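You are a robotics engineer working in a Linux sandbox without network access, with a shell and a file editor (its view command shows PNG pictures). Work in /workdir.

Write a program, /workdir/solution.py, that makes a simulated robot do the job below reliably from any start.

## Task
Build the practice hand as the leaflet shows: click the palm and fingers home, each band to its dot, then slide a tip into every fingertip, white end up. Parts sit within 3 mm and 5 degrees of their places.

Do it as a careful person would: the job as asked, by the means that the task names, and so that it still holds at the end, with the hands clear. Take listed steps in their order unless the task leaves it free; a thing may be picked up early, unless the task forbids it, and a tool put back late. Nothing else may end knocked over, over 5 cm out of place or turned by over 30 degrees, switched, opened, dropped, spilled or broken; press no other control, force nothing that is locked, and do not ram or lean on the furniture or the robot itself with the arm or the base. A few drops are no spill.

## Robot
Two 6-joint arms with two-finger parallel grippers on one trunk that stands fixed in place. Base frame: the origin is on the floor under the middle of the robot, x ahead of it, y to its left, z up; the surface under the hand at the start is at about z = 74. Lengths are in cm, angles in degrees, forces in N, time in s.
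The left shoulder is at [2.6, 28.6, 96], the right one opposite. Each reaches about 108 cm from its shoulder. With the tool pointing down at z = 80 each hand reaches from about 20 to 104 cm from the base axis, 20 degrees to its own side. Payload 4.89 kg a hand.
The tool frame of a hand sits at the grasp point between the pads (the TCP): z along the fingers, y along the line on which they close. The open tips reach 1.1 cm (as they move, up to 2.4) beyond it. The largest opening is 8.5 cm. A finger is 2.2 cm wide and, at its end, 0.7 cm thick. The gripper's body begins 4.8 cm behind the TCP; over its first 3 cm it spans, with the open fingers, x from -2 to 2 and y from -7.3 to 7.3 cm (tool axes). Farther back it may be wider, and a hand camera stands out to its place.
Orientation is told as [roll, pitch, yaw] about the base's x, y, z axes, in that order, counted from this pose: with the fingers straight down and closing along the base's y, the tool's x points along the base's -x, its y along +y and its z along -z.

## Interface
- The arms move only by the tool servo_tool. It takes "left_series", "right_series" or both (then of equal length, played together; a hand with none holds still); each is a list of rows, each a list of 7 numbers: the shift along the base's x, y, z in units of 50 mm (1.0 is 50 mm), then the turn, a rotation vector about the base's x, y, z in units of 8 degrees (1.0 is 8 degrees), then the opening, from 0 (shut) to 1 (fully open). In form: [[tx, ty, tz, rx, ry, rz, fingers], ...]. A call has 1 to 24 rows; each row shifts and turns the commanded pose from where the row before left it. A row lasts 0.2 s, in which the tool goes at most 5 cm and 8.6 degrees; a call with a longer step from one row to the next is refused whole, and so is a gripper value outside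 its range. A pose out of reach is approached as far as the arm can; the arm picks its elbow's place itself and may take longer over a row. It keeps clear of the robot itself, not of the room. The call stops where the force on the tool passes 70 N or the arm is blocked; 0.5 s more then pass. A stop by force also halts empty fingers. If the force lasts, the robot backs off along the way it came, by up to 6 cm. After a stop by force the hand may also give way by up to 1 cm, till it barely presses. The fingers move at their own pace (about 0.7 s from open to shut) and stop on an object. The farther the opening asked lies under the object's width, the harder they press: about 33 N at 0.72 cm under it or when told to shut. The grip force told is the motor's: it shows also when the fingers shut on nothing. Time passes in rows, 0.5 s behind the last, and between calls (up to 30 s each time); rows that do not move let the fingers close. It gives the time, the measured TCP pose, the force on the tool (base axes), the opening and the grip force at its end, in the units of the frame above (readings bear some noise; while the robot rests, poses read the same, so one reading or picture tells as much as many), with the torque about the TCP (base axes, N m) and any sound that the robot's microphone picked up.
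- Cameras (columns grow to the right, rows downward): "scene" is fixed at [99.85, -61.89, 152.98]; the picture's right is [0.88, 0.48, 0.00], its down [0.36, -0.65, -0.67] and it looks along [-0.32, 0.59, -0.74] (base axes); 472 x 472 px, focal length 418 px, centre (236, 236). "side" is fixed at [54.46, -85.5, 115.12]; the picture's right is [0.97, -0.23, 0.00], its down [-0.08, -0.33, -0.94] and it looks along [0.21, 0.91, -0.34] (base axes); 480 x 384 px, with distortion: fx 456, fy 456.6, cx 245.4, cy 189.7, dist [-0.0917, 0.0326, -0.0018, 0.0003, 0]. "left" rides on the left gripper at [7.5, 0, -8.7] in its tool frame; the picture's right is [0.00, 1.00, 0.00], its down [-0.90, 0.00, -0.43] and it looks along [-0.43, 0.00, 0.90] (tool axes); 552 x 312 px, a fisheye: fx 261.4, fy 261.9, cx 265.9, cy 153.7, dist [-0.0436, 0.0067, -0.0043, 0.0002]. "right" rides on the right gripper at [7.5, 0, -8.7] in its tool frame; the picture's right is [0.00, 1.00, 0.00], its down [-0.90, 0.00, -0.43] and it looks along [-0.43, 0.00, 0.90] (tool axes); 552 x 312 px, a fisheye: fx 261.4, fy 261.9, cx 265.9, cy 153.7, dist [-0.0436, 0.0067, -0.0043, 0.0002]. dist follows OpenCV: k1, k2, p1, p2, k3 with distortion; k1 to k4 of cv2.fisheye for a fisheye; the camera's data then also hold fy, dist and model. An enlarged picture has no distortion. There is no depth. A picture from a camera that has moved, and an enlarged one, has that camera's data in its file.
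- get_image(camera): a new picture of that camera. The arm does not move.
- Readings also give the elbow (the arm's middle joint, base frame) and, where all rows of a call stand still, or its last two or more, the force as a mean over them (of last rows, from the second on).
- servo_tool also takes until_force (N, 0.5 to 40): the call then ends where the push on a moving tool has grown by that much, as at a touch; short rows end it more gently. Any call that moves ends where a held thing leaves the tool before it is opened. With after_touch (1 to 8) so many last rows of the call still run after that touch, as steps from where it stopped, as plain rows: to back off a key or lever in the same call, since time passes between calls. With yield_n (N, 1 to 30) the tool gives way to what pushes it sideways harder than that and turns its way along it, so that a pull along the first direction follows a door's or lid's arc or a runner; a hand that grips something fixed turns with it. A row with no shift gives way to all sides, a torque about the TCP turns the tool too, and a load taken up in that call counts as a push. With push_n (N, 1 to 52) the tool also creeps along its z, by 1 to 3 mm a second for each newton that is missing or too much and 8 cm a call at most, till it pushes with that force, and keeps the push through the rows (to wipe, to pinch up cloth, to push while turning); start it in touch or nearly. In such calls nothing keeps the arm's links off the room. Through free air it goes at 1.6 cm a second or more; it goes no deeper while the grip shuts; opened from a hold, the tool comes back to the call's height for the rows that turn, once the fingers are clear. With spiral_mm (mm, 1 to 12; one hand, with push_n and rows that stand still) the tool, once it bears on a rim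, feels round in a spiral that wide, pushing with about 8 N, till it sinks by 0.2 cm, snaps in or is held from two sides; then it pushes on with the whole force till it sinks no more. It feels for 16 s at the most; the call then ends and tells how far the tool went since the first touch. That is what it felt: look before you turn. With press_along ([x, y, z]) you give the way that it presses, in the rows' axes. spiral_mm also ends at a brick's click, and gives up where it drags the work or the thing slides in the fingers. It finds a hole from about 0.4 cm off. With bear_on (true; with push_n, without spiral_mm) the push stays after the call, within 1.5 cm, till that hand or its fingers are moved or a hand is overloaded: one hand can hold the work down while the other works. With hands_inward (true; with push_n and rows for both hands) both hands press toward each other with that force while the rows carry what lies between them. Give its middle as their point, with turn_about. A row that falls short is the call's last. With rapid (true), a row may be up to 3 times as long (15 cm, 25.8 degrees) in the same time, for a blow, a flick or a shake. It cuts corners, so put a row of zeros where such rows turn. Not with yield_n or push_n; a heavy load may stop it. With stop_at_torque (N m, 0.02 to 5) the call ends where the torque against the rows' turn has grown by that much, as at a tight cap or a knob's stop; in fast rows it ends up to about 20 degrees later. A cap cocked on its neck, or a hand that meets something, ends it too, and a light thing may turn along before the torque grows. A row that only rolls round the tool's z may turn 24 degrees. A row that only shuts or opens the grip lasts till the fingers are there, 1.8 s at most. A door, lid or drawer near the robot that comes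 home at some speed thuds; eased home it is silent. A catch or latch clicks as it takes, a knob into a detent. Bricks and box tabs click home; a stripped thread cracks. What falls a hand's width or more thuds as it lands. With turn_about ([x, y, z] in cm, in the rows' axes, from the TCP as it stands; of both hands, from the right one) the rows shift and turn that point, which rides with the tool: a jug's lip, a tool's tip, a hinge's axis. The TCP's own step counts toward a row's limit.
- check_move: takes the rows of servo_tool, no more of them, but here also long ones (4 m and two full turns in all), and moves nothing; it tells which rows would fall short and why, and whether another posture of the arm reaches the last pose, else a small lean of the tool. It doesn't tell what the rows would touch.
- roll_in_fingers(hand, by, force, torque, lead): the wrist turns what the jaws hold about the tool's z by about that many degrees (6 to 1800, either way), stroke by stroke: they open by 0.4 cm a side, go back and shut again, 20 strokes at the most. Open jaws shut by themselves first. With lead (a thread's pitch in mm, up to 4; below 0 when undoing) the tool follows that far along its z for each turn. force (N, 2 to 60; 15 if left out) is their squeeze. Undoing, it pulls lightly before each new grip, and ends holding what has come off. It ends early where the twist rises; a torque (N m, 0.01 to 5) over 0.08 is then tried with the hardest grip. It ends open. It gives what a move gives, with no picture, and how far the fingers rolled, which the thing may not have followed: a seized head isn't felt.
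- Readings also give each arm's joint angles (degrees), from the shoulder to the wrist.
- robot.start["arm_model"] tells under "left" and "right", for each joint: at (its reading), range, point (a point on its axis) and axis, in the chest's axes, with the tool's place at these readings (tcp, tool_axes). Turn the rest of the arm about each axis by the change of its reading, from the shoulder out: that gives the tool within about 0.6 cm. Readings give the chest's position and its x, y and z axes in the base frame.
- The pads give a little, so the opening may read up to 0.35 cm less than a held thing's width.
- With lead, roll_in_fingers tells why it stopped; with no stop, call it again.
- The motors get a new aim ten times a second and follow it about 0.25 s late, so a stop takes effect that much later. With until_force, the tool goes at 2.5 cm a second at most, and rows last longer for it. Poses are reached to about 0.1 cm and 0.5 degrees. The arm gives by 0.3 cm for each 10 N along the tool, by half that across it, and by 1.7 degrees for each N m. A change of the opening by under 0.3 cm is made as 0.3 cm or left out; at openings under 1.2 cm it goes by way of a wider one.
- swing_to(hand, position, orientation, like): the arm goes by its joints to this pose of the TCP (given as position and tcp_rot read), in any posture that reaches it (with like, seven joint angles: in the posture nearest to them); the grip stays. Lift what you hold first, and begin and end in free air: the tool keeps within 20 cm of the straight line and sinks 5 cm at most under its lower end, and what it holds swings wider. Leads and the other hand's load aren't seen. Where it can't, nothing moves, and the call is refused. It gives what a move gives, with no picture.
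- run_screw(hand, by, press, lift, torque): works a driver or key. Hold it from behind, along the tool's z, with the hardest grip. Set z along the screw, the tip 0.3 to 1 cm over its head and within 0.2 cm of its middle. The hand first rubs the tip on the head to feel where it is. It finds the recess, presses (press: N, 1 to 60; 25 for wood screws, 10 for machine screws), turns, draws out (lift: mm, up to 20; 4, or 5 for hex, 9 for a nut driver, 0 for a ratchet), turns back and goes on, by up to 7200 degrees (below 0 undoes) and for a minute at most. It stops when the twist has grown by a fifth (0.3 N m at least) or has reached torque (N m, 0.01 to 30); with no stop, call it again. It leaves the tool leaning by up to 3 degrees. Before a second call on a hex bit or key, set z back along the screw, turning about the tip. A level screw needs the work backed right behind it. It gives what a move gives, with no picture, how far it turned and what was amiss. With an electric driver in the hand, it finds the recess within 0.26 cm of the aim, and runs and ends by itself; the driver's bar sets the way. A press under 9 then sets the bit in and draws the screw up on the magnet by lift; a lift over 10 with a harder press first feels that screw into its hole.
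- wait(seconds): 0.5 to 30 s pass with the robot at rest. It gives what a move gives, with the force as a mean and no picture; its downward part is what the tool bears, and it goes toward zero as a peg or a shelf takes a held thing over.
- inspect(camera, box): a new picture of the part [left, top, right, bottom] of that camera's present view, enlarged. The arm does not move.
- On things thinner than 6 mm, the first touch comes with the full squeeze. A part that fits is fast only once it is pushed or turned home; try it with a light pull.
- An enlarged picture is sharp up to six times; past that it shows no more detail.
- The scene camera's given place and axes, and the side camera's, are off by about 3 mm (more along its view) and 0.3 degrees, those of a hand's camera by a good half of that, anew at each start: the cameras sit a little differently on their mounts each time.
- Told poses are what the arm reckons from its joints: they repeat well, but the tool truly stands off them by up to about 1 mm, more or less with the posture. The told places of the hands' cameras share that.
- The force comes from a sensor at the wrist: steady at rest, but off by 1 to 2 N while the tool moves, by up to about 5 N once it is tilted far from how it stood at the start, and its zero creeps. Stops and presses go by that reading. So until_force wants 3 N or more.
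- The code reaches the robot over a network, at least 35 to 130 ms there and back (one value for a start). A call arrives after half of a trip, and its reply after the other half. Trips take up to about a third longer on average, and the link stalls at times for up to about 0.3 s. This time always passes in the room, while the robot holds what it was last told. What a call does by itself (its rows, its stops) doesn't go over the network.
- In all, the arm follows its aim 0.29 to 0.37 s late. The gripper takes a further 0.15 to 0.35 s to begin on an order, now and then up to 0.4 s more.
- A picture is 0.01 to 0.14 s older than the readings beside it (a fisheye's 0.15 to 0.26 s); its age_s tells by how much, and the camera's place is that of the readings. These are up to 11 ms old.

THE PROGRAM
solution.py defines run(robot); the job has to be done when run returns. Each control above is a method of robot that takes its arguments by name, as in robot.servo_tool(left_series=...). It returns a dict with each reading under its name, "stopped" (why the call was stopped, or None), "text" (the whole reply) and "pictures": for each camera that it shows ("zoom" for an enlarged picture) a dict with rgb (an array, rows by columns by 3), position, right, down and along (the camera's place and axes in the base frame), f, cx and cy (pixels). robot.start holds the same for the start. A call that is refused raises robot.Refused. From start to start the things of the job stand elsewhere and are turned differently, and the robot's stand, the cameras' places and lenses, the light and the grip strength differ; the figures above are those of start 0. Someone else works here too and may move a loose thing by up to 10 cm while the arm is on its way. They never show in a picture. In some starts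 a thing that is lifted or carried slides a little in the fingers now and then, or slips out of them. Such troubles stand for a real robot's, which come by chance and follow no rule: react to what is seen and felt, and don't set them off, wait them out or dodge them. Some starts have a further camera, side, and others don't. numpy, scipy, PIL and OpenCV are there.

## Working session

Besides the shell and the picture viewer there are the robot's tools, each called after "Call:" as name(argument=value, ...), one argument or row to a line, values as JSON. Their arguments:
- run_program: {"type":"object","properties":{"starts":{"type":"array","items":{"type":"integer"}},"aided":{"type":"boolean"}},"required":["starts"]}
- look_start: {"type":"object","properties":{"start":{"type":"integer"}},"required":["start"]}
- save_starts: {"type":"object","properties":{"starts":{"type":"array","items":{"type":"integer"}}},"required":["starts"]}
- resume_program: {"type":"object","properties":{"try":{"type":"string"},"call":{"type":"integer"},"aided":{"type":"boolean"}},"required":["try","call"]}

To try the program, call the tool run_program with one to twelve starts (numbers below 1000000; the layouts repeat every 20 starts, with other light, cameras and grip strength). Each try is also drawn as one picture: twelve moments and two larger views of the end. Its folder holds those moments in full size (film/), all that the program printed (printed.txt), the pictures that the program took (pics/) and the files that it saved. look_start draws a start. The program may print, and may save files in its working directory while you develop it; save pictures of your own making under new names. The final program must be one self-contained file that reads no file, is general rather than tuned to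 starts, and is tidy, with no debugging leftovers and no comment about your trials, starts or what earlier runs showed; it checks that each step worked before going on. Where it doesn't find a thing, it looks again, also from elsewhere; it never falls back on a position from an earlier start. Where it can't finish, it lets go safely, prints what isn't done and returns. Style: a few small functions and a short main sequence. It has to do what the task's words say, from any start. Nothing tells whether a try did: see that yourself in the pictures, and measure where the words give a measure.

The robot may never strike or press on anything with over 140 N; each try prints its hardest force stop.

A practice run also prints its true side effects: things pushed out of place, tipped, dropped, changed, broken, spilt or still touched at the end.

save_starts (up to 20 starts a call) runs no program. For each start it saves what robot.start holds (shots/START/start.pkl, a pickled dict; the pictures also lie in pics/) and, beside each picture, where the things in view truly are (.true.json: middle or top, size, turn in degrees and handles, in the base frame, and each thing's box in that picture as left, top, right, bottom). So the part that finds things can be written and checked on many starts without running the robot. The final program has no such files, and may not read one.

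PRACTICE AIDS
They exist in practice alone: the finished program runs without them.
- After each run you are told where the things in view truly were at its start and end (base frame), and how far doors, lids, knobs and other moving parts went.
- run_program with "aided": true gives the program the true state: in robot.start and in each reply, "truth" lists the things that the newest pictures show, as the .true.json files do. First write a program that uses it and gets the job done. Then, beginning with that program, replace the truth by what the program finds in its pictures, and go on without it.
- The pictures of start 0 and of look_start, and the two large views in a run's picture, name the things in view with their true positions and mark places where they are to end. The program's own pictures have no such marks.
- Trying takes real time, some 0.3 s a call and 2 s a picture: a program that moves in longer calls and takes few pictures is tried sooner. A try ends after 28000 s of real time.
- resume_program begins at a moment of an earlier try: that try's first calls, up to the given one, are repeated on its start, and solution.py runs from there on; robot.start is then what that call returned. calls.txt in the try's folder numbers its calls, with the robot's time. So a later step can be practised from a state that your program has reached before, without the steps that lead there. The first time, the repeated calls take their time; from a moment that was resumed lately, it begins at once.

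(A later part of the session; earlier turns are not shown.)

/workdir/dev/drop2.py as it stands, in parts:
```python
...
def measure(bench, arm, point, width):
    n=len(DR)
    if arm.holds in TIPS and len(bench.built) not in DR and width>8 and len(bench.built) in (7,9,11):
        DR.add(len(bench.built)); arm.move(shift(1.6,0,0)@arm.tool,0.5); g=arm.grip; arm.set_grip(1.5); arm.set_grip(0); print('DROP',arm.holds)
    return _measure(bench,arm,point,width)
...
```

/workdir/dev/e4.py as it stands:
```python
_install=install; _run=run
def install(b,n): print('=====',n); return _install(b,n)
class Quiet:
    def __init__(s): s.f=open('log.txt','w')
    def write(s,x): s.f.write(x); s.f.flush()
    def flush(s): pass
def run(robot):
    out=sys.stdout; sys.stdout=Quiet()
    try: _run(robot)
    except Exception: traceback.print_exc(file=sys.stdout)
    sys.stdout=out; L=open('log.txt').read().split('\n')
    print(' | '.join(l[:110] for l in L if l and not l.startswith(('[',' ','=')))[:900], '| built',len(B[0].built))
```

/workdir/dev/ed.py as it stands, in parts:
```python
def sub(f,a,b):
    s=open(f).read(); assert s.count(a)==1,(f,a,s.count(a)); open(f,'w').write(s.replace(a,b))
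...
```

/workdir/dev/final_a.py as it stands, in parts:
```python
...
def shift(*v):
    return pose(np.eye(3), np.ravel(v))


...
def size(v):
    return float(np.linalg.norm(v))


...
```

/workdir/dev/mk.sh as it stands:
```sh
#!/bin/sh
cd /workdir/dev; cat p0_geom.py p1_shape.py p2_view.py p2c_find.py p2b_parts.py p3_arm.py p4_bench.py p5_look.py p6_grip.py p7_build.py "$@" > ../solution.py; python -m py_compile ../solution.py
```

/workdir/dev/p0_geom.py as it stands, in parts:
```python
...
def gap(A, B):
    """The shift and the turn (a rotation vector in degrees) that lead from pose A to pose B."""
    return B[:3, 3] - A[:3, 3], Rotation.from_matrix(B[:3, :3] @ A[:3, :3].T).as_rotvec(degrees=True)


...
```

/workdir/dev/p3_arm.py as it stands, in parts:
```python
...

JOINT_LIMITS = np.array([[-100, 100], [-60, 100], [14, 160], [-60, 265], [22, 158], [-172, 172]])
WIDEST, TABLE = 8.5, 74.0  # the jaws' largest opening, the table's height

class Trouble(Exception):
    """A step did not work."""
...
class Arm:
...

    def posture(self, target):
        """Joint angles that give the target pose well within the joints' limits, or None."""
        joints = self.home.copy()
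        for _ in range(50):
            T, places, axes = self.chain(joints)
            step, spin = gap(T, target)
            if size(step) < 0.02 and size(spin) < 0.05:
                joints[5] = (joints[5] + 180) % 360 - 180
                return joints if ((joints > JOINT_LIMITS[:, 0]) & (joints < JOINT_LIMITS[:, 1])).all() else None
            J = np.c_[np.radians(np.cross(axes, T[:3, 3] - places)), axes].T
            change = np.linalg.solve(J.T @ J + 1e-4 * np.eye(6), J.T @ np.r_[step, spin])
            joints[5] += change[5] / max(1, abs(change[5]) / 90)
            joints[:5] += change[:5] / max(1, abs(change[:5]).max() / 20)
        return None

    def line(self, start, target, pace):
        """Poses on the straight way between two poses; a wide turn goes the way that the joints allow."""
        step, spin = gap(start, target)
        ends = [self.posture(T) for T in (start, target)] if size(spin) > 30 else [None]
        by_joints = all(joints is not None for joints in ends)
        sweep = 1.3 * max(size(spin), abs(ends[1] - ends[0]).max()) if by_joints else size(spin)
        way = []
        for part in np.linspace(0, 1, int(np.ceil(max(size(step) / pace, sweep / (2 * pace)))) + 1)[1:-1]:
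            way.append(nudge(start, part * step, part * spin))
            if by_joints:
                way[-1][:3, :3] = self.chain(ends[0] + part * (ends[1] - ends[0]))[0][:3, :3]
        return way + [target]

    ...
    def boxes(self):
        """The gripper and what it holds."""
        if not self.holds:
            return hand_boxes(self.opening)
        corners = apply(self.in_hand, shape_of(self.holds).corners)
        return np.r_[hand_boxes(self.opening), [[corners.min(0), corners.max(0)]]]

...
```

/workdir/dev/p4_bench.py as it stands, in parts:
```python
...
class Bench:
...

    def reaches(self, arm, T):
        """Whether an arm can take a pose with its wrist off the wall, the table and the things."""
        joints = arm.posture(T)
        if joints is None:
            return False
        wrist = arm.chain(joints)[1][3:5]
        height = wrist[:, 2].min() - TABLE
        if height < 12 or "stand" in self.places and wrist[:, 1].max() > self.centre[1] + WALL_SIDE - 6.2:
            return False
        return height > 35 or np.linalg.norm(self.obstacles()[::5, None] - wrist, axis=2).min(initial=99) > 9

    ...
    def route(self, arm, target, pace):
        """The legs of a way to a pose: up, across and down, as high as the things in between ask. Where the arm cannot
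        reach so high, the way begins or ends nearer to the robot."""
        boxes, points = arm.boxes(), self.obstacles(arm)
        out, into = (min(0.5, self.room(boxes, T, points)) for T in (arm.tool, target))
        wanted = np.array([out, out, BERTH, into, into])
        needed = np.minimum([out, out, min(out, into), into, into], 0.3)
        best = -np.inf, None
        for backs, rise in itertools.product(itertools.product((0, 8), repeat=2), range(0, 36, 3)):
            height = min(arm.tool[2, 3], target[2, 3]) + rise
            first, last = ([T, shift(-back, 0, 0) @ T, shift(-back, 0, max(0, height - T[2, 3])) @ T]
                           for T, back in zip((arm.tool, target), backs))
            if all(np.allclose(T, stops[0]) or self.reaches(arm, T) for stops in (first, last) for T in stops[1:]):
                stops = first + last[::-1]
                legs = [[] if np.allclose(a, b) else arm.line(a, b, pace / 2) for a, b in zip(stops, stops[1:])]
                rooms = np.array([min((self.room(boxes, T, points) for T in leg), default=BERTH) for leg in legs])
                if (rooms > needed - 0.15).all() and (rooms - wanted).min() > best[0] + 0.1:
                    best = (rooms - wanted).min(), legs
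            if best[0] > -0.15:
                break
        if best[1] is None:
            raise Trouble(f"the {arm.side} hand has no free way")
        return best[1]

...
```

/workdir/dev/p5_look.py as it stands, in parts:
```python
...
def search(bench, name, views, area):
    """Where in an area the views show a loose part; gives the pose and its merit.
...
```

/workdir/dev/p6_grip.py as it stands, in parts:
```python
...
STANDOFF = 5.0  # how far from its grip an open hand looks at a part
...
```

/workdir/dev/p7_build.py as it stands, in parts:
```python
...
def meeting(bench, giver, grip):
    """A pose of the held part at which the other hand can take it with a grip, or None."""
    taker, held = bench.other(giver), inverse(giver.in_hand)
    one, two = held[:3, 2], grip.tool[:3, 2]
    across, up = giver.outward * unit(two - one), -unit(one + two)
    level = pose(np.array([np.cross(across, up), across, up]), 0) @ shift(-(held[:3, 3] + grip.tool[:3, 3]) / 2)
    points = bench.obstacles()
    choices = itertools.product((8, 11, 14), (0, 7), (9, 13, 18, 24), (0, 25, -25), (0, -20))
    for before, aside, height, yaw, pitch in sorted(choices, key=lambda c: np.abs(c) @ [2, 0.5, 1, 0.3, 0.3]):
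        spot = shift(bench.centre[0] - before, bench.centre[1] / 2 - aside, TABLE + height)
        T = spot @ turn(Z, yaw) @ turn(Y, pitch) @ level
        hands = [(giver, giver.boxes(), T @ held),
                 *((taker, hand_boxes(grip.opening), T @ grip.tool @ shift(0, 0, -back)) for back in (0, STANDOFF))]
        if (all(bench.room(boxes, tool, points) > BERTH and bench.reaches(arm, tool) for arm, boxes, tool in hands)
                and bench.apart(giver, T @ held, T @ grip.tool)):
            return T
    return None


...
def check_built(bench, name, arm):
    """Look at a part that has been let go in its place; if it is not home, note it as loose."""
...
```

View /workdir/v/a.png

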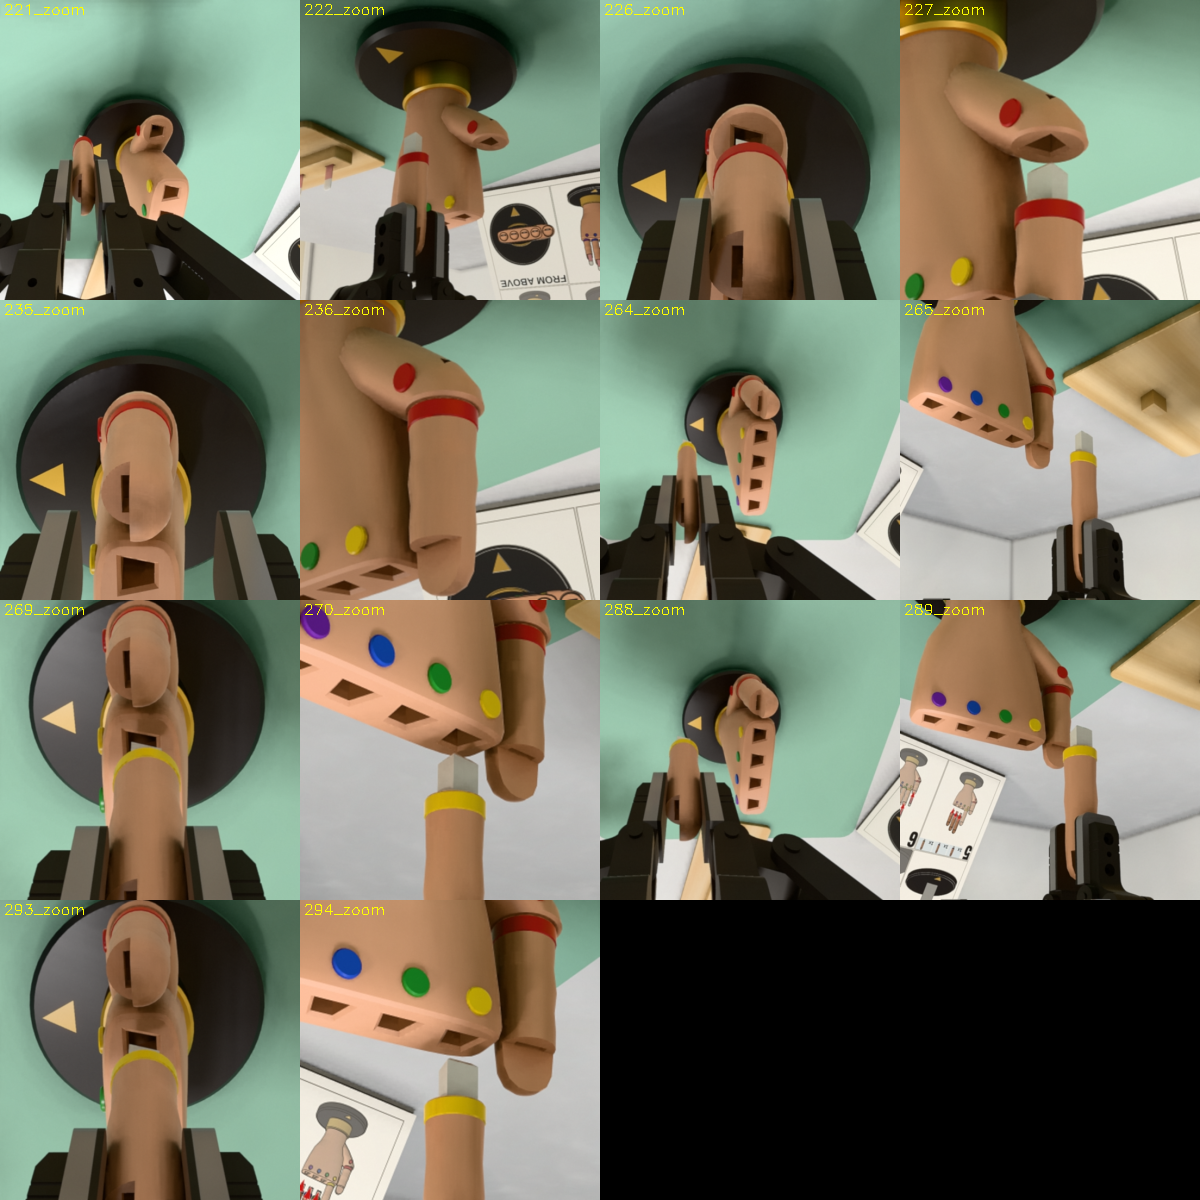

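```bash
cd /workdir/dev; cat ed.py; mkdir -p bak2; cp p[0-7]*.py bak2/; python - <<'EOF'
from ed import *
sub('p3_arm.py','''    def posture(self, target):
        """Joint angles that give the target pose well within the joints' limits, or None."""
''','''    def posture(self, target, slack=0):
        """Joint angles that give the target pose within JOINT_LIMITS, widened by some slack, or None."""
''')
sub('p3_arm.py','''                return joints if ((joints > JOINT_LIMITS[:, 0]) & (joints < JOINT_LIMITS[:, 1])).all() else None
''','''                return joints if np.maximum(*(JOINT_LIMITS.T - joints) * [[1], [-1]]).max() < slack else None
''')
sub('p3_arm.py','''JOINT_LIMITS = np.array([[-100, 100], [-60, 100], [14, 160], [-60, 265], [22, 158], [-172, 172]])
''','''JOINT_LIMITS = np.array([[-100, 100], [-60, 100], [14, 160], [-60, 265], [22, 158], [-172, 172]])  # for planning
SLACK = 6  # how far past them a joint may have come to stand
''')
sub('p3_arm.py','''    def line(self, start, target, pace):
        """Poses on the straight way between two poses; a wide turn goes the way that the joints allow."""
        step, spin = gap(start, target)
        ends = [self.posture(T) for T in (start, target)] if size(spin) > 30 else [None]
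        by_joints = all(joints is not None for joints in ends)
''','''    def line(self, start, target, pace, in_air=False):
        """Poses on the straight way between two poses. In free air, a turn goes the way that the joints allow."""
        step, spin = gap(start, target)
        ends = [self.posture(T, SLACK) for T in (start, target)] if in_air else [None]
        by_joints = all(joints is not None for joints in ends) and (size(spin) > 30 or abs(ends[1] - ends[0])[5] > 180)
''')
sub('p4_bench.py','''    def reaches(self, arm, T):''','''    def reaches(self, arm, T, slack=0):''')
sub('p4_bench.py','''        joints = arm.posture(T)
        if joints is None:''','''        joints = arm.posture(T, slack)
        if joints is None:''')
sub('p4_bench.py','''            if all(np.allclose(T, stops[0]) or self.reaches(arm, T) for stops in (first, last) for T in stops[1:]):
''','''            if all(np.allclose(T, stops[0]) or self.reaches(arm, T, slack)
                   for stops, slack in [(first, SLACK), (last, 0)] for T in stops[1:]):
''')
sub('p4_bench.py','arm.line(a, b, pace / 2) for','arm.line(a, b, pace / 2, True) for')
sub('p7_build.py','''        hands = [(giver, giver.boxes(), T @ held),
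''','''        hands = [*((giver, giver.boxes(), T @ held @ shift(0, 0, -back)) for back in (0, STANDOFF + 2)),
''')
EOF
cat > cap.py <<'EOF'
_inst2=install
def install(b,n):
    if n=='little': raise Trouble('cap')
    return _inst2(b,n)
_find=find
NF=[0]
def find(b,n):
    try: return _find(b,n)
    except Trouble:
        raise KeyError('stop')
EOF
./mk.sh dbg.py e4.py cap.py; awk 'length>120' p[0-7]*.py
```

```text
def sub(f,a,b):
    s=open(f).read(); assert s.count(a)==1,(f,a,s.count(a)); open(f,'w').write(s.replace(a,b))
def between(f,a,b,new):
    s=open(f).read(); i=s.index(a); j=s.index(b,i+1) if b else len(s); open(f,'w').write(s[:i]+new+s[j:])
```

Call:
run_program(
  starts=[173],
)

```text
start 173: the program ran to its end; ended at 619 s after 319 calls; force stops 0; side effects: none; picture: runs/049_start173/film.png
truly, at the start (base frame, cm): hand stand middle [73.3, -1.0, 77.1], turned -90.0 degrees; gold wrist cuff middle [72.3, 44.0, 75.1], turned 2.0 degrees; long french tip middle [74.9, -21.0, 77.0], turned -102.0 degrees; long french tip middle [73.9, -25.9, 77.0], turned -102.0 degrees; long french tip middle [73.1, -30.8, 77.0], turned -102.0 degrees; long french tip middle [72.1, -35.7, 77.0], turned -102.0 degrees; long french tip middle [70.9, -40.6, 77.0], turned -102.0 degrees; practice palm middle [77.6, 25.4, 79.7], turned -26.0 degrees; practice thumb middle [60.1, 26.1, 75.8], turned -82.0 degrees; index finger middle [63.8, 18.2, 79.4], turned -90.0 degrees; middle finger middle [63.8, 23.2, 79.8], turned -90.0 degrees; ring finger middle [63.8, 38.2, 79.5], turned -90.0 degrees; little finger middle [63.8, 28.2, 78.7], turned -90.0 degrees; left practice hand parts board middle [69.3, 28.2, 75.3], turned -90.0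 degrees; right practice hand parts board middle [73.0, -30.8, 75.1], turned -102.0 degrees
truly, at the end (base frame, cm): hand stand middle [73.3, -1.0, 77.1], turned -91.0 degrees; gold wrist cuff middle [73.3, -1.0, 76.7], turned -90.0 degrees; long french tip middle [74.9, -21.0, 77.0], turned -102.0 degrees; long french tip middle [73.9, -25.9, 77.0], turned -102.0 degrees; long french tip middle [73.1, -30.8, 77.0], turned -102.0 degrees; long french tip middle [72.1, -35.7, 77.0], turned -102.0 degrees; long french tip middle [70.9, -40.6, 77.0], turned -102.0 degrees; practice palm middle [73.3, 0.3, 82.7], turned -90.0 degrees; practice thumb middle [73.3, 4.8, 85.2], turned -90.0 degrees; index finger middle [73.3, 2.3, 90.6], turned -90.0 degrees; middle finger middle [73.3, 0.1, 91.0], turned -90.0 degrees; ring finger middle [73.3, -2.1, 90.7], turned -90.0 degrees; little finger middle [63.8, 28.2, 78.7], turned -90.0 degrees; left practice hand parts board middle [69.3, 28.2, 75.3], turned -90.0 degrees; right practice hand parts board middle [73.0, -30.8, 75.1], turned -102.0 degrees
cap; not done: little, tip 1, tip 2, tip 3, tip 4, tip 5 | built 6
```

```bash
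cd /workdir; sed -n '/===== palm/,/===== middle/p' runs/049_start173/log.txt | cut -c1-190; cd dev; cat p2_view.py
```

```text
===== palm
[16] pick/examine merit 0.73 moved [ 0.03 -0.03 -0.09] [ 0.06 -0.27 -0.09] []
[17] pick/take/sideways merit 0.75 moved [-0.    0.02  0.  ] [ 0.  0. -0.] []
  t220 pick/take/creep left 12 {'until_force': 5} went [-0.01 -0.02 -3.43] at [78.46 24.9  83.6 ] F [0.  0.2 0.9] open 4.64 0.1 
  t222 pick/take left 2 {} went [0.   0.01 0.06] at [78.46 24.91 83.66] F [0.  0.3 2. ] open 2.52 43.6 
[18] pick/lift/check_hold/sideways merit 0.58 moved [ 0.02  0.05 -0.04] [-0.  0.  0.] [2.52]
[19] insert/measure/sideways merit 0.67 moved [ 0.01 -0.04 -0.02] [0. 0. 0.] [2.52]
[20] insert/measure/sideways merit 0.79 moved [ 0.    0.   -0.08] [ 0.  0. -0.] [2.52]
[21] insert/measure/settle merit 0.70 moved [ 0.08  0.08 -0.02] [ 0.26  0.02 -0.06] [2.52]
[22] insert/measure/settle merit 0.70 moved [ 0.08  0.08 -0.02] [ 0.26  0.02 -0.06] [2.52]
  t246 insert/creep left 21 {'until_force': 4} went [ 6.11 -0.04 -0.68] at [73.34 -0.83 89.64] F [-0.7  0.5 -1.6] open 3.08 44.4 
[23] insert/measure/sideways merit 0.76 moved [-0.02 -0.   -0.02] [ 0. -0. -0.] [3.12]
[24] insert/measure/sideways merit 0.76 moved [-0.02 -0.03 -0.05] [ 0.  0. -0.] [3.12]
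[25] insert/measure/settle merit 0.80 moved [-0.03  0.01  0.  ] [0.03 0.14 0.11] [3.12]
[26] insert/measure/settle merit 0.80 moved [-0.03  0.01  0.  ] [0.03 0.14 0.11] [3.12]
  t254 insert left 22 {'until_force': 4} went [-0.07  0.07 -2.88] at [73.27 -0.76 86.79] F [-1.1  0.3  0.4] open 3.12 43.6 stopped in row 22 (left hand): FORCE's line, as far along as the to
  t256 insert/push left 8 {'push_n': 10, 'press_along': [0, 0, -1]} went [ 0.    0.   -0.01] at [73.27 -0.76 86.78] F [-2.3  1.1  7.9] open 3.12 44.2 
  t258 click_home/push left 8 {'push_n': 24, 'press_along': [0, 0, -1]} went [ 0.02 -0.02 -0.02] at [73.29 -0.78 86.76] F [-4.9  2.6 21.3] open 3.12 44.3 
  t261 click_home/push left 8 {'push_n': 30, 'press_along': [0, 0, -1]} went [-0.03 -0.01 -0.09] at [73.26 -0.79 86.67] F [-6.3  3.4 28.6] open 3.12 43.8 heard: snap
[27] check_built/sideways merit 0.75 moved [-0.03 -0.02 -0.01] [-0. -0. -0.] []
[28] check_built/sideways merit 0.80 moved [-0.03 -0.03 -0.05] [ 0.  0. -0.] []
[29] check_built merit 0.69 moved [-0.01  0.    0.02] [0.02 0.06 0.21] []
===== thumb
[30] pick/examine merit 0.79 moved [-0.03  0.01 -0.06] [-0.48 -0.19 -0.43] []
[31] pick/take/sideways merit 0.84 moved [-0.05  0.05  0.08] [-0. -0.  0.] []
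  t314 pick/take/creep left 12 {'until_force': 5} went [ 1.82  0.2  -2.94] at [59.03 26.86 77.53] F [-0.4  1.   0.8] open 3.52 0.1 
  t315 pick/take left 2 {} went [0.01 0.   0.  ] at [59.04 26.86 77.53] F [-1.4  1.6  0.7] open 1.32 43.9 
[32] pick/lift/check_hold/sideways merit 0.81 moved [ 0.04 -0.02  0.02] [0. 0. 0.] [1.32]
[33] hand_over/check_hold/sideways merit 0.81 moved [0.07 0.01 0.03] [0. 0. 0.] [1.32]
[34] hand_over/take/settle merit 0.78 moved [ 0.11 -0.07 -0.01] [-0.38  0.58 -0.24] [1.32]
[35] hand_over/take/settle merit 0.78 moved [0.1  0.21 0.24] [-9.38  0.61 -0.24] [1.32]
[36] hand_over/take/sideways merit 0.83 moved [ 0.05  0.02 -0.04] [0. 0. 0.] [1.32]
  t345 hand_over/take/creep right 12 {'until_force': 5} went [ 0.05  2.49 -2.48] at [65.42 -2.86 92.65] F [-2.2 -0.2 -0.9] open 3.4 0.1 
  t347 hand_over/take right 2 {} went [-0.04  0.01  0.01] at [65.38 -2.85 92.66] F [-5.2  0.6 -0.1] open 1.32 43.8 
[37] hand_over/check_hold/sideways merit 0.69 moved [ 0.02  0.09 -0.09] [-0. -0. -0.] [1.32]
[38] insert/measure/sideways merit 0.68 moved [-0.04  0.05  0.1 ] [0. 0. 0.] [1.32]
[39] insert/measure/sideways merit 0.69 moved [ 0.03 -0.06  0.07] [ 0. -0.  0.] [1.32]
[40] insert/measure/settle merit 0.81 moved [ 0.06 -0.07 -0.11] [-0.48 -0.21 -0.85] [1.32]
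[41] insert/measure/settle merit 0.80 moved [0.06 0.05 0.01] [-0.51 -0.21 -0.85] [1.32]
  t379 insert/creep right 21 {'until_force': 4} went [ 6.13 -0.03 -0.45] at [73.33  5.12 90.56] F [-1.3 -0.5 -0.2] open 1.96 44.0 
[42] insert/measure/sideways merit 0.81 moved [-0.    0.07  0.08] [0. 0. 0.] [1.96]
[43] insert/measure/sideways merit 0.69 moved [ 0.03 -0.07  0.06] [ 0. -0.  0.] [1.96]
[44] insert/measure/settle merit 0.88 moved [ 0.   -0.02 -0.03] [ 0.8  -0.11  0.38] [1.96]
[45] insert/measure/settle merit 0.87 moved [ 0.   -0.02 -0.03] [ 0.8  -0.11  0.38] [1.96]
  t386 insert right 17 {'until_force': 4} went [-0.09  0.11 -1.98] at [73.23  5.24 88.6 ] F [-0.7 -0.3  3. ] open 1.96 43.7 
  t388 insert/push right 8 {'push_n': 10, 'press_along': [0, 0, -1]} went [ 0.02  0.01 -0.01] at [73.25  5.25 88.59] F [-2.3 -1.7 11.2] open 1.96 43.7 
  t391 click_home/push right 8 {'push_n': 24, 'press_along': [0, 0, -1]} went [ 0.    0.03 -0.11] at [73.25  5.28 88.48] F [-4.8 -1.8 23.7] open 1.96 43.6 heard: snap
[46] check_built/sideways merit 0.72 moved [0.06 0.07 0.06] [ 0. -0. -0.] []
[47] check_built/sideways merit 0.73 moved [ 0.07 -0.01  0.07] [ 0. -0. -0.] []
[48] check_built merit 0.82 moved [0.01 0.   0.02] [ 0.05 -0.19 -0.04] []
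===== index
[49] pick/examine merit 0.79 moved [-0.02 -0.01  0.02] [-0.27 -0.28 -0.71] []
[50] pick/take/sideways merit 0.88 moved [-0.03 -0.07 -0.2 ] [ 0. -0.  0.] []
  t431 pick/take/creep left 12 {'until_force': 5} went [ 0.02  0.   -3.49] at [63.85 18.2  82.85] F [-0.9  0.7 -0.1] open 3.2 0.0 
  t433 pick/take left 2 {} went [0.   0.   0.02] at [63.85 18.2  82.87] F [-0.7  0.3  1.4] open 1.16 43.9 
[51] pick/lift merit 0.89 moved [-0.06  0.02  0.03] [0.   0.02 0.08] [1.16]
[52] pick/lift/check_hold/sideways merit 0.72 moved [ 0.08 -0.09 -0.17] [0. 0. 0.] [1.16]
[53] insert/measure/sideways merit 0.62 moved [0.01 0.06 0.07] [ 0.  0. -0.] [1.16]
[54] insert/measure/sideways merit 0.71 moved [-0.02  0.01 -0.08] [ 0. -0. -0.] [1.16]
[55] insert/measure/settle merit 0.85 moved [ 0.07  0.03 -0.04] [-0.39  0.15  0.65] [1.16]
[56] insert/measure/settle merit 0.84 moved [ 0.07  0.03 -0.04] [-0.4   0.16  0.63] [1.16]
  t452 insert/creep left 21 {'until_force': 4} went [ 6.12 -0.06 -0.38] at [73.38  2.22 96.29] F [-1.1  0.1  0. ] open 1.72 43.4 
[57] insert/measure/sideways merit 0.62 moved [0.02 0.04 0.09] [ 0. -0. -0.] [1.72]
[58] insert/measure/sideways merit 0.71 moved [ 0.03  0.05 -0.12] [ 0. -0. -0.] [1.72]
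[59] insert/measure/settle merit 0.90 moved [ 0.03 -0.06 -0.05] [ 0.25  0.22 -0.39] [1.72]
[60] insert/measure/settle merit 0.90 moved [ 0.03 -0.06 -0.05] [ 0.24  0.23 -0.4 ] [1.72]
  t459 insert left 17 {'until_force': 4} went [-0.1   0.05 -2.05] at [73.28  2.29 94.24] F [-0.6  0.   1.1] open 1.72 43.6 stopped in row 17 (left hand): FORCE's line, as far along as the to
  t462 insert/push left 8 {'push_n': 10, 'press_along': [0, 0, -1]} went [ 0.02 -0.01 -0.02] at [73.3   2.28 94.22] F [-1.4  0.3 10.1] open 1.72 44.1 
  t464 click_home/push left 8 {'push_n': 24, 'press_along': [0, 0, -1]} went [ 0.02  0.03 -0.13] at [73.32  2.31 94.09] F [-4.5  1.9 23.5] open 1.72 43.8 heard: snap
[61] check_built/sideways merit 0.61 moved [0.02 0.04 0.09] [ 0. -0. -0.] []
[62] check_built/sideways merit 0.71 moved [-0.02  0.01 -0.08] [ 0.  0. -0.] []
[63] check_built merit 0.86 moved [ 0.04  0.03 -0.02] [ 0.22 -0.26  0.01] []
===== middle


# ---------------------------------------------------------------- pictures

COLOURS = {  # hue from, to; saturation from, to; brightness from, to
    "skin": (15, 30, 0.2, 0.85, 0.12, 2), "wood": (31, 52, 0.15, 0.66, 0.15, 2), "gold": (33, 52, 0.6, 1, 0.15, 2),
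    "pink": (-20, 15, 0.18, 0.65, 0.2, 2), "white": (-30, 330, 0, 0.22, 0.3, 2), "mat": (100, 190, 0.13, 0.7, 0.2, 2),
    "red": (-15, 10, 0.62, 1, 0.12, 2), "yellow": (42, 66, 0.6, 1, 0.2, 2), "green": (85, 140, 0.45, 1, 0.08, 2),
    "blue": (205, 245, 0.45, 1, 0.1, 2), "purple": (258, 305, 0.4, 1, 0.1, 2),
}


def camera_pose(picture):
    axes = np.array([picture["right"], picture["down"], picture["along"]]).T
    return pose(Rotation.from_matrix(axes).as_matrix(), picture["position"])


def fisheye_pixels(lens, points):
    """Where points, given in the camera's frame, show in its plain picture."""
    off = np.maximum(np.hypot(points[:, 0], points[:, 1]), 1e-9)
    t = np.arctan2(off, points[:, 2])
    bent = t * (1 + sum(k * t ** (2 * i + 2) for i, k in enumerate(lens["dist"])))
    return points[:, :2] * (bent / off)[:, None] * [lens["f"], lens["fy"]] + [lens["cx"], lens["cy"]]


def colour_cast(rgb):
    """The tint of the grey that fills most of a picture beside the green mat."""
    pixels = rgb[::4, ::4].reshape(-1, 3).astype(float)
    tint = np.log(pixels[(pixels.min(1) > 50) & (pixels.max(1) < 250)])
    tint -= tint.mean(1, keepdims=True)
    cast = np.zeros(3)
    for limit in (0.25, 0.12, 0.06, 0.04):
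        near = (np.ptp(tint - cast, axis=1) < limit) & (tint[:, 1] < 0.06)
        if near.sum() > 200:
            cast = np.median(tint[near], 0)
    return np.exp(cast)


class View:
    """An enlarged picture with the pose of its camera."""

    def __init__(self, picture, camera, cast):
        self.pose = camera
        self.focal, self.centre = picture["f"], np.array([picture["cx"], picture["cy"]]) - 0.5
        self.image = cv2.GaussianBlur(picture["rgb"].astype(np.float32), (0, 0), 0.8)
        self.cast, self.masks = cast, {}
        self.open = np.pad(np.ones(np.array(self.image.shape[:2]) - 10, np.uint8), 5)

    def without(self, bodies):
        """This view with what some convex bodies, each given by its corners, cover left out."""
        view = copy.copy(self)
        view.open = self.open.copy()
        for corners in bodies:
            if apply(inverse(self.pose), corners)[:, 2].min() > 0.5:
                cv2.fillConvexPoly(view.open, cv2.convexHull(self.project(corners).astype(np.int32)), 0)
        return view

    def project(self, points):
        q = apply(inverse(self.pose), points)
        return q[..., :2] / np.maximum(q[..., 2:], 1e-3) * self.focal + self.centre

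    def cells(self, points):
        pixels = np.clip(self.project(points) + 0.5, 0, np.array(self.open.shape[::-1]) - 1).astype(int)
        return pixels[..., 1], pixels[..., 0]

    def shows(self, points):
        return self.open[self.cells(points)] > 0

    def mask(self, *colours):
        """How far each pixel has one of these colours, from 0 to 1."""
        if colours == ("gloss",):  # it looks anything from black to white, but never like the mat
            return 1 - self.mask("mat")
        if colours not in self.masks:
            hsv = cv2.cvtColor(self.image / np.float32(255 * self.cast), cv2.COLOR_RGB2HSV)
            hsv[..., 0] = (hsv[..., 0] + 30) % 360 - 30 - 3.5 * (self.image[..., 0] > 250)  # glare turns it yellow
            inside = [cv2.inRange(hsv, COLOURS[colour][::2], COLOURS[colour][1::2]) for colour in colours]
            self.masks[colours] = cv2.GaussianBlur(np.any(inside, 0).astype(np.float32), (0, 0), 1.0)
        return self.masks[colours]

    def read(self, colour, points):
        """The mask of a colour at these points; nan where the picture does not show them."""
        cells = self.cells(points)
        return np.where(self.open[cells] > 0, self.mask(colour)[cells], np.nan)

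    def nearness(self, colour, points):
        """How near to a colour the points show: 1 on it, 0 from a centimetre off."""
        pixels = cv2.distanceTransform(np.uint8(self.mask(colour) * self.open < 0.4), cv2.DIST_L2, 3)
        off = pixels[self.cells(points)] / self.focal * np.linalg.norm(points - self.pose[:3, 3], axis=1)
        return np.maximum(1 - off, 0) * self.shows(points)


def visible(points, camera, others):
    """Which of the points no other thing (shape, pose) hides from a camera."""
    seen = np.ones(len(points), bool)
    for shape, T in others:
        seen[seen] = ~shape.hides(apply(inverse(T), camera[:3, 3]), apply(inverse(T), points[seen]), 0.05)
    return seen


def colour_shares(shape, T, views, others=(), shifts=np.zeros((1, 3)), white=False):
    """For each colour of a shape at pose T, and each of several shifts: the share of it that shows that colour."""
    shares = []
    for colour in shape.faces if white else shape.colours:
        points, normals = apply(T, shape.probes[colour][0]), shape.probes[colour][1] @ T[:3, :3].T
        hits = count = np.zeros(len(shifts))
        for view in views:
            facing = points[normals @ unit(view.pose[:3, 3] - points.mean(0) - shifts.mean(0)) > 0.3]
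            values = view.read(colour, facing[visible(facing, view.pose, others)] + shifts[:, None])
            hits, count = hits + np.nansum(values, 1), count + np.where(np.isnan(values), 0.2, 1).sum(1)
        shares.append((hits + 1) / (count + 2))
    return np.array(shares)


def colour_match(*arguments, **options):
    """The colour shares as one figure for each shift."""
    return np.exp(np.log(colour_shares(*arguments, **options)).mean(0))


def outline(shape, T, view, others, rim_only):
    """Points on the edges of a shape that a view should show, with the edges' directions in the picture."""
    eye, edges = apply(inverse(T), view.pose[:3, 3]), shape.edges
    one, two = (edges[:, 2:] * unit(eye - edges[:, :1])).sum(2).T
    edges, marked = (a[(one * two < 0) | (shape.sharp & (np.maximum(one, two) > 0.15) & (not rim_only))]
                     for a in (edges, shape.marked))
    line = np.diff(view.project(apply(T, edges[:, :2])), axis=1)[:, 0]
    length = np.minimum(np.linalg.norm(line, axis=1), 2000)
    ends = np.cumsum(length)
    places = np.arange(2, ends[-1], max(5, ends[-1] / 500))
    k = np.searchsorted(ends, places)
    local = edges[k, 1] + ((ends[k] - places) / length[k])[:, None] * (edges[k, 0] - edges[k, 1])
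    points = apply(T, local)
    seen = view.shows(points) & ~shape.hides(eye, local, np.where(marked[k], 0.25, 0.1))
    seen[seen] = visible(points[seen], view.pose, others)
    return points[seen], unit(line[k][seen])


def sample(image, pixels):
    """An image's values at a grid of pixels."""
    values = cv2.remap(image, pixels.astype(np.float32), None, cv2.INTER_LINEAR, borderMode=cv2.BORDER_REPLICATE)
    return np.atleast_3d(values)


def edge_match(shape, T, view, others, shifts):
    """For each of several shifts of a shape at pose T: how well its outline lies on edges in a view."""
    points, tangents = outline(shape, T, view, others, False)
    if not len(points):
        return np.zeros(len(shifts))
    across = tangents @ [[0, 1], [-1, 0]] * max(1.5, 0.07 * view.focal / size(points[0] - view.pose[:3, 3]))
    shifted = points + shifts[:, None]
    one, two = (sample(view.image, view.project(shifted) + side) for side in (across, -across))
    contrast = np.where(view.shows(shifted), np.minimum(np.linalg.norm(one - two, axis=2) / 25, 1), 0.3)
    return (contrast.sum(1) + 6) / (len(points) + 20)


def nearest_edges(image, pixels, tangents, reach):
    """How far the nearest strong edge lies across each tangent, in pixels, and how clear it is."""
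    step = max(1.0, reach / 10)
    across = np.arange(-int(reach / step) - 2, int(reach / step) + 3) * step
    normals, profile = tangents @ [[0, 1], [-1, 0]], 0
    for along in (-2, 0, 2):
        profile += sample(image, (pixels + along * tangents)[:, None] + across[:, None] * normals[:, None]) / 3
    slope = np.linalg.norm(profile[:, 2:] - profile[:, :-2], axis=2)
    before, here, after, across = slope[:, :-2], slope[:, 1:-1], slope[:, 2:], across[2:-2]
    clear = np.where((here >= before) & (here > after) & (here > 4), np.minimum(here / 25, 1), 0)
    best = np.arange(len(pixels)), (np.sqrt(clear) * np.exp(-1.5 * (across / reach) ** 2)).argmax(1)
    between = 0.5 * (before - after)[best] / np.minimum((before - 2 * here + after)[best], -1e-6)
    return normals, across[best[1]] + step * np.clip(between, -0.5, 0.5), clear[best]


def fit(shape, T, views, reaches, spread=(1.0, 10.0), others=(), by_colour=False, calibrate=False):
    """Move a shape from pose T until its edges lie on those in the views; gives the pose and the share that do.

    reaches: how far to look for edges in each round (cm).
    spread: how far it may have to move and turn, in its own axes.
    by_colour: go by the outline of its colours.
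    calibrate: also correct the camera's pose in all views alike.
    Each picture may also slide a little by itself, since the arm's readings are not exact.
    """
    mount = [0.12, 0.12, 0.35, 0.12, 0.12, 0.12] if calibrate else [1e-6] * 6
    sigma = np.r_[np.repeat(spread, 6 // len(spread)), mount, [0.025] * 2 * len(views)]
    moved, share = np.zeros(len(sigma)), 0.0
    for reach in reaches:
        rows = []
        for i, view in enumerate(views):
            points, tangents = outline(shape, T, view, others, by_colour)
            if len(points):
                q, own = apply(inverse(view.pose), points), slice(12 + 2 * i, 14 + 2 * i)
                scale = view.focal / q[:, 2].mean()
                pixels, span = view.project(points) + scale * moved[own], max(2.5, reach * scale)
                image = 40 * view.mask(*shape.colours) if by_colour else view.image
                normals, off, clear = nearest_edges(image, pixels, tangents, span)
                local = np.c_[normals * view.focal, -(normals * (pixels - view.centre)).sum(1)] / q[:, 2:]
                pull, lever = local @ view.pose[:3, :3].T @ T[:3, :3], apply(inverse(T), points) - shape.middle
                J = np.zeros((len(q), len(sigma)))
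                J[:, :12] = np.c_[pull, np.radians(np.cross(lever, pull)), -local, -np.radians(np.cross(q, local))]
                J[:, own] = scale * normals
                rows.append((J * 4 / span, off * 4 / span, clear))
        if not rows:
            return T, 0.0
        (J, off, clear), change = map(np.concatenate, zip(*rows)), np.zeros(len(sigma))
        for _ in range(8):
            weight = clear / (1 + (off - J @ change) ** 2) / 6
            stiffness = J.T @ (J * weight[:, None]) + np.diag(sigma ** -2)
            change = np.linalg.solve(stiffness, J.T @ (weight * off) - moved / sigma ** 2)
        moved += change
        T = T @ nudge(shift(shape.middle), change[:3], change[3:6]) @ shift(-shape.middle)
        for view in views if calibrate else ():
            view.pose = view.pose @ nudge(np.eye(4), change[6:9], change[9:12])
        share = float(np.sum(np.sqrt(clear) / (1 + ((off - J @ change) / 2) ** 4)) / max(len(off), 30))
    return T, share
```

```bash
cd /workdir/dev; python - <<'EOF'
import glob,re
# distribution of the better of the two base merits in joint_views, over the logged runs
for kind,pat in (('measure',r'insert/measure(/measure)?/sideways merit ([\d.]+)'),('check',r'check_built(/check_built)?/sideways merit ([\d.]+)')):
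    out=[]
    for f in sorted(glob.glob('/workdir/runs/0[34]*/log.txt')):
        part=None; ms=[]
        for l in open(f):
            if l.startswith('====='): part=l[6:].strip()
            m=re.search(pat,l)
            if m:
                ms.append(float(m.group(2)))
                if len(ms)==2: out.append((max(ms),min(ms),part,f.split('/')[3])); ms=[]
    out.sort(); print(kind,len(out),out[:14])
out=[]
for f in sorted(glob.glob('/workdir/runs/0[34]*/log.txt')):
    for l in open(f):
        if 'follow_stand' in l: out.append(l.strip()[-62:])
print(len(out)); print('\n'.join(out[::6]))
EOF
```

```text
measure 722 [(0.63, 0.49, 'ring', '042_start168'), (0.64, 0.45, 'little', '035_start158'), (0.65, 0.65, 'ring', '044_start168'), (0.67, 0.66, 'index', '032_start107'), (0.68, 0.62, 'index', '032_start119'), (0.68, 0.66, 'thumb', '034_start128'), (0.68, 0.67, 'middle', '032_start107'), (0.68, 0.68, 'index', '032_start104'), (0.68, 0.68, 'index', '035_start149'), (0.69, 0.58, 'ring', '034_start128'), (0.69, 0.61, 'index', '035_start158'), (0.69, 0.63, 'ring', '034_start130'), (0.69, 0.66, 'index', '032_start119'), (0.69, 0.66, 'index', '035_start122')]
check 354 [(0.57, 0.56, 'tip 3', '045_start192'), (0.59, 0.39, 'little', '034_start123'), (0.64, 0.6, 'ring', '034_start128'), (0.66, 0.56, 'tip 5', '035_start157'), (0.66, 0.65, 'little', '035_start152'), (0.67, 0.45, 'little', '035_start158'), (0.67, 0.62, 'tip 4', '035_start145'), (0.67, 0.66, 'index', '035_start149'), (0.67, 0.66, 'little', '032_start119'), (0.67, 0.66, 'little', '035_start148'), (0.67, 0.66, 'middle', '032_start107'), (0.67, 0.67, 'thumb', '034_start123'), (0.68, 0.62, 'little', '032_start107'), (0.68, 0.64, 'ring', '034_start125')]
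126
stand merit 0.68 moved [0.05 0.02 0.01] [ 0.   -0.   -0.06] []
nd merit 0.72 moved [-0.02  0.03  0.  ] [-0.   -0.   -0.44] []
stand merit 0.70 moved [ 0.01 -0.02 -0.  ] [-0.  -0.  -0.4] []
nd merit 0.70 moved [ 0.03  0.   -0.  ] [ 0.   -0.   -0.08] []
stand merit 0.72 moved [ 0.06 -0.01  0.  ] [-0.  -0.  -0.2] []
stand merit 0.66 moved [0.06 0.01 0.  ] [-0.01 -0.   -8.53] []
nd merit 0.68 moved [ 0.01  0.04 -0.01] [ 0.   -0.   -0.19] []
nd merit 0.78 moved [ 0.    0.01 -0.02] [ 0.    0.   -0.07] []
nd merit 0.73 moved [-0.    0.02 -0.01] [-0.   -0.   -0.15] []
nd merit 0.70 moved [ 0.02 -0.04 -0.01] [-0.   -0.   -0.15] []
nd merit 0.69 moved [ 0.02 -0.04 -0.01] [-0.   -0.   -0.07] []
nd merit 0.68 moved [ 0.01 -0.04 -0.  ] [-0.   -0.   -0.09] []
stand merit 0.72 moved [0.01 0.01 0.  ] [-0.    0.   -0.33] []
nd merit 0.66 moved [ 0.03 -0.   -0.01] [ 0.01 -0.01 11.01] []
nd merit 0.67 moved [ 0.03  0.01 -0.01] [-0.    0.   -3.73] []
nd merit 0.65 moved [ 0.03 -0.01  0.  ] [ 0.01 -0.01 11.82] []
nd merit 0.69 moved [ 0.06 -0.04  0.01] [ 0.   -0.    0.17] []
nd merit 0.64 moved [-0.01 -0.01 -0.  ] [ 0.    0.   -0.12] []
nd merit 0.67 moved [ 0.03  0.   -0.01] [ 0.   -0.    0.01] []
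nd merit 0.70 moved [ 0.   -0.01  0.  ] [-0.   -0.   -0.08] []
nd merit 0.73 moved [ 0.03 -0.01  0.  ] [-0.   -0.   -0.01] []
```

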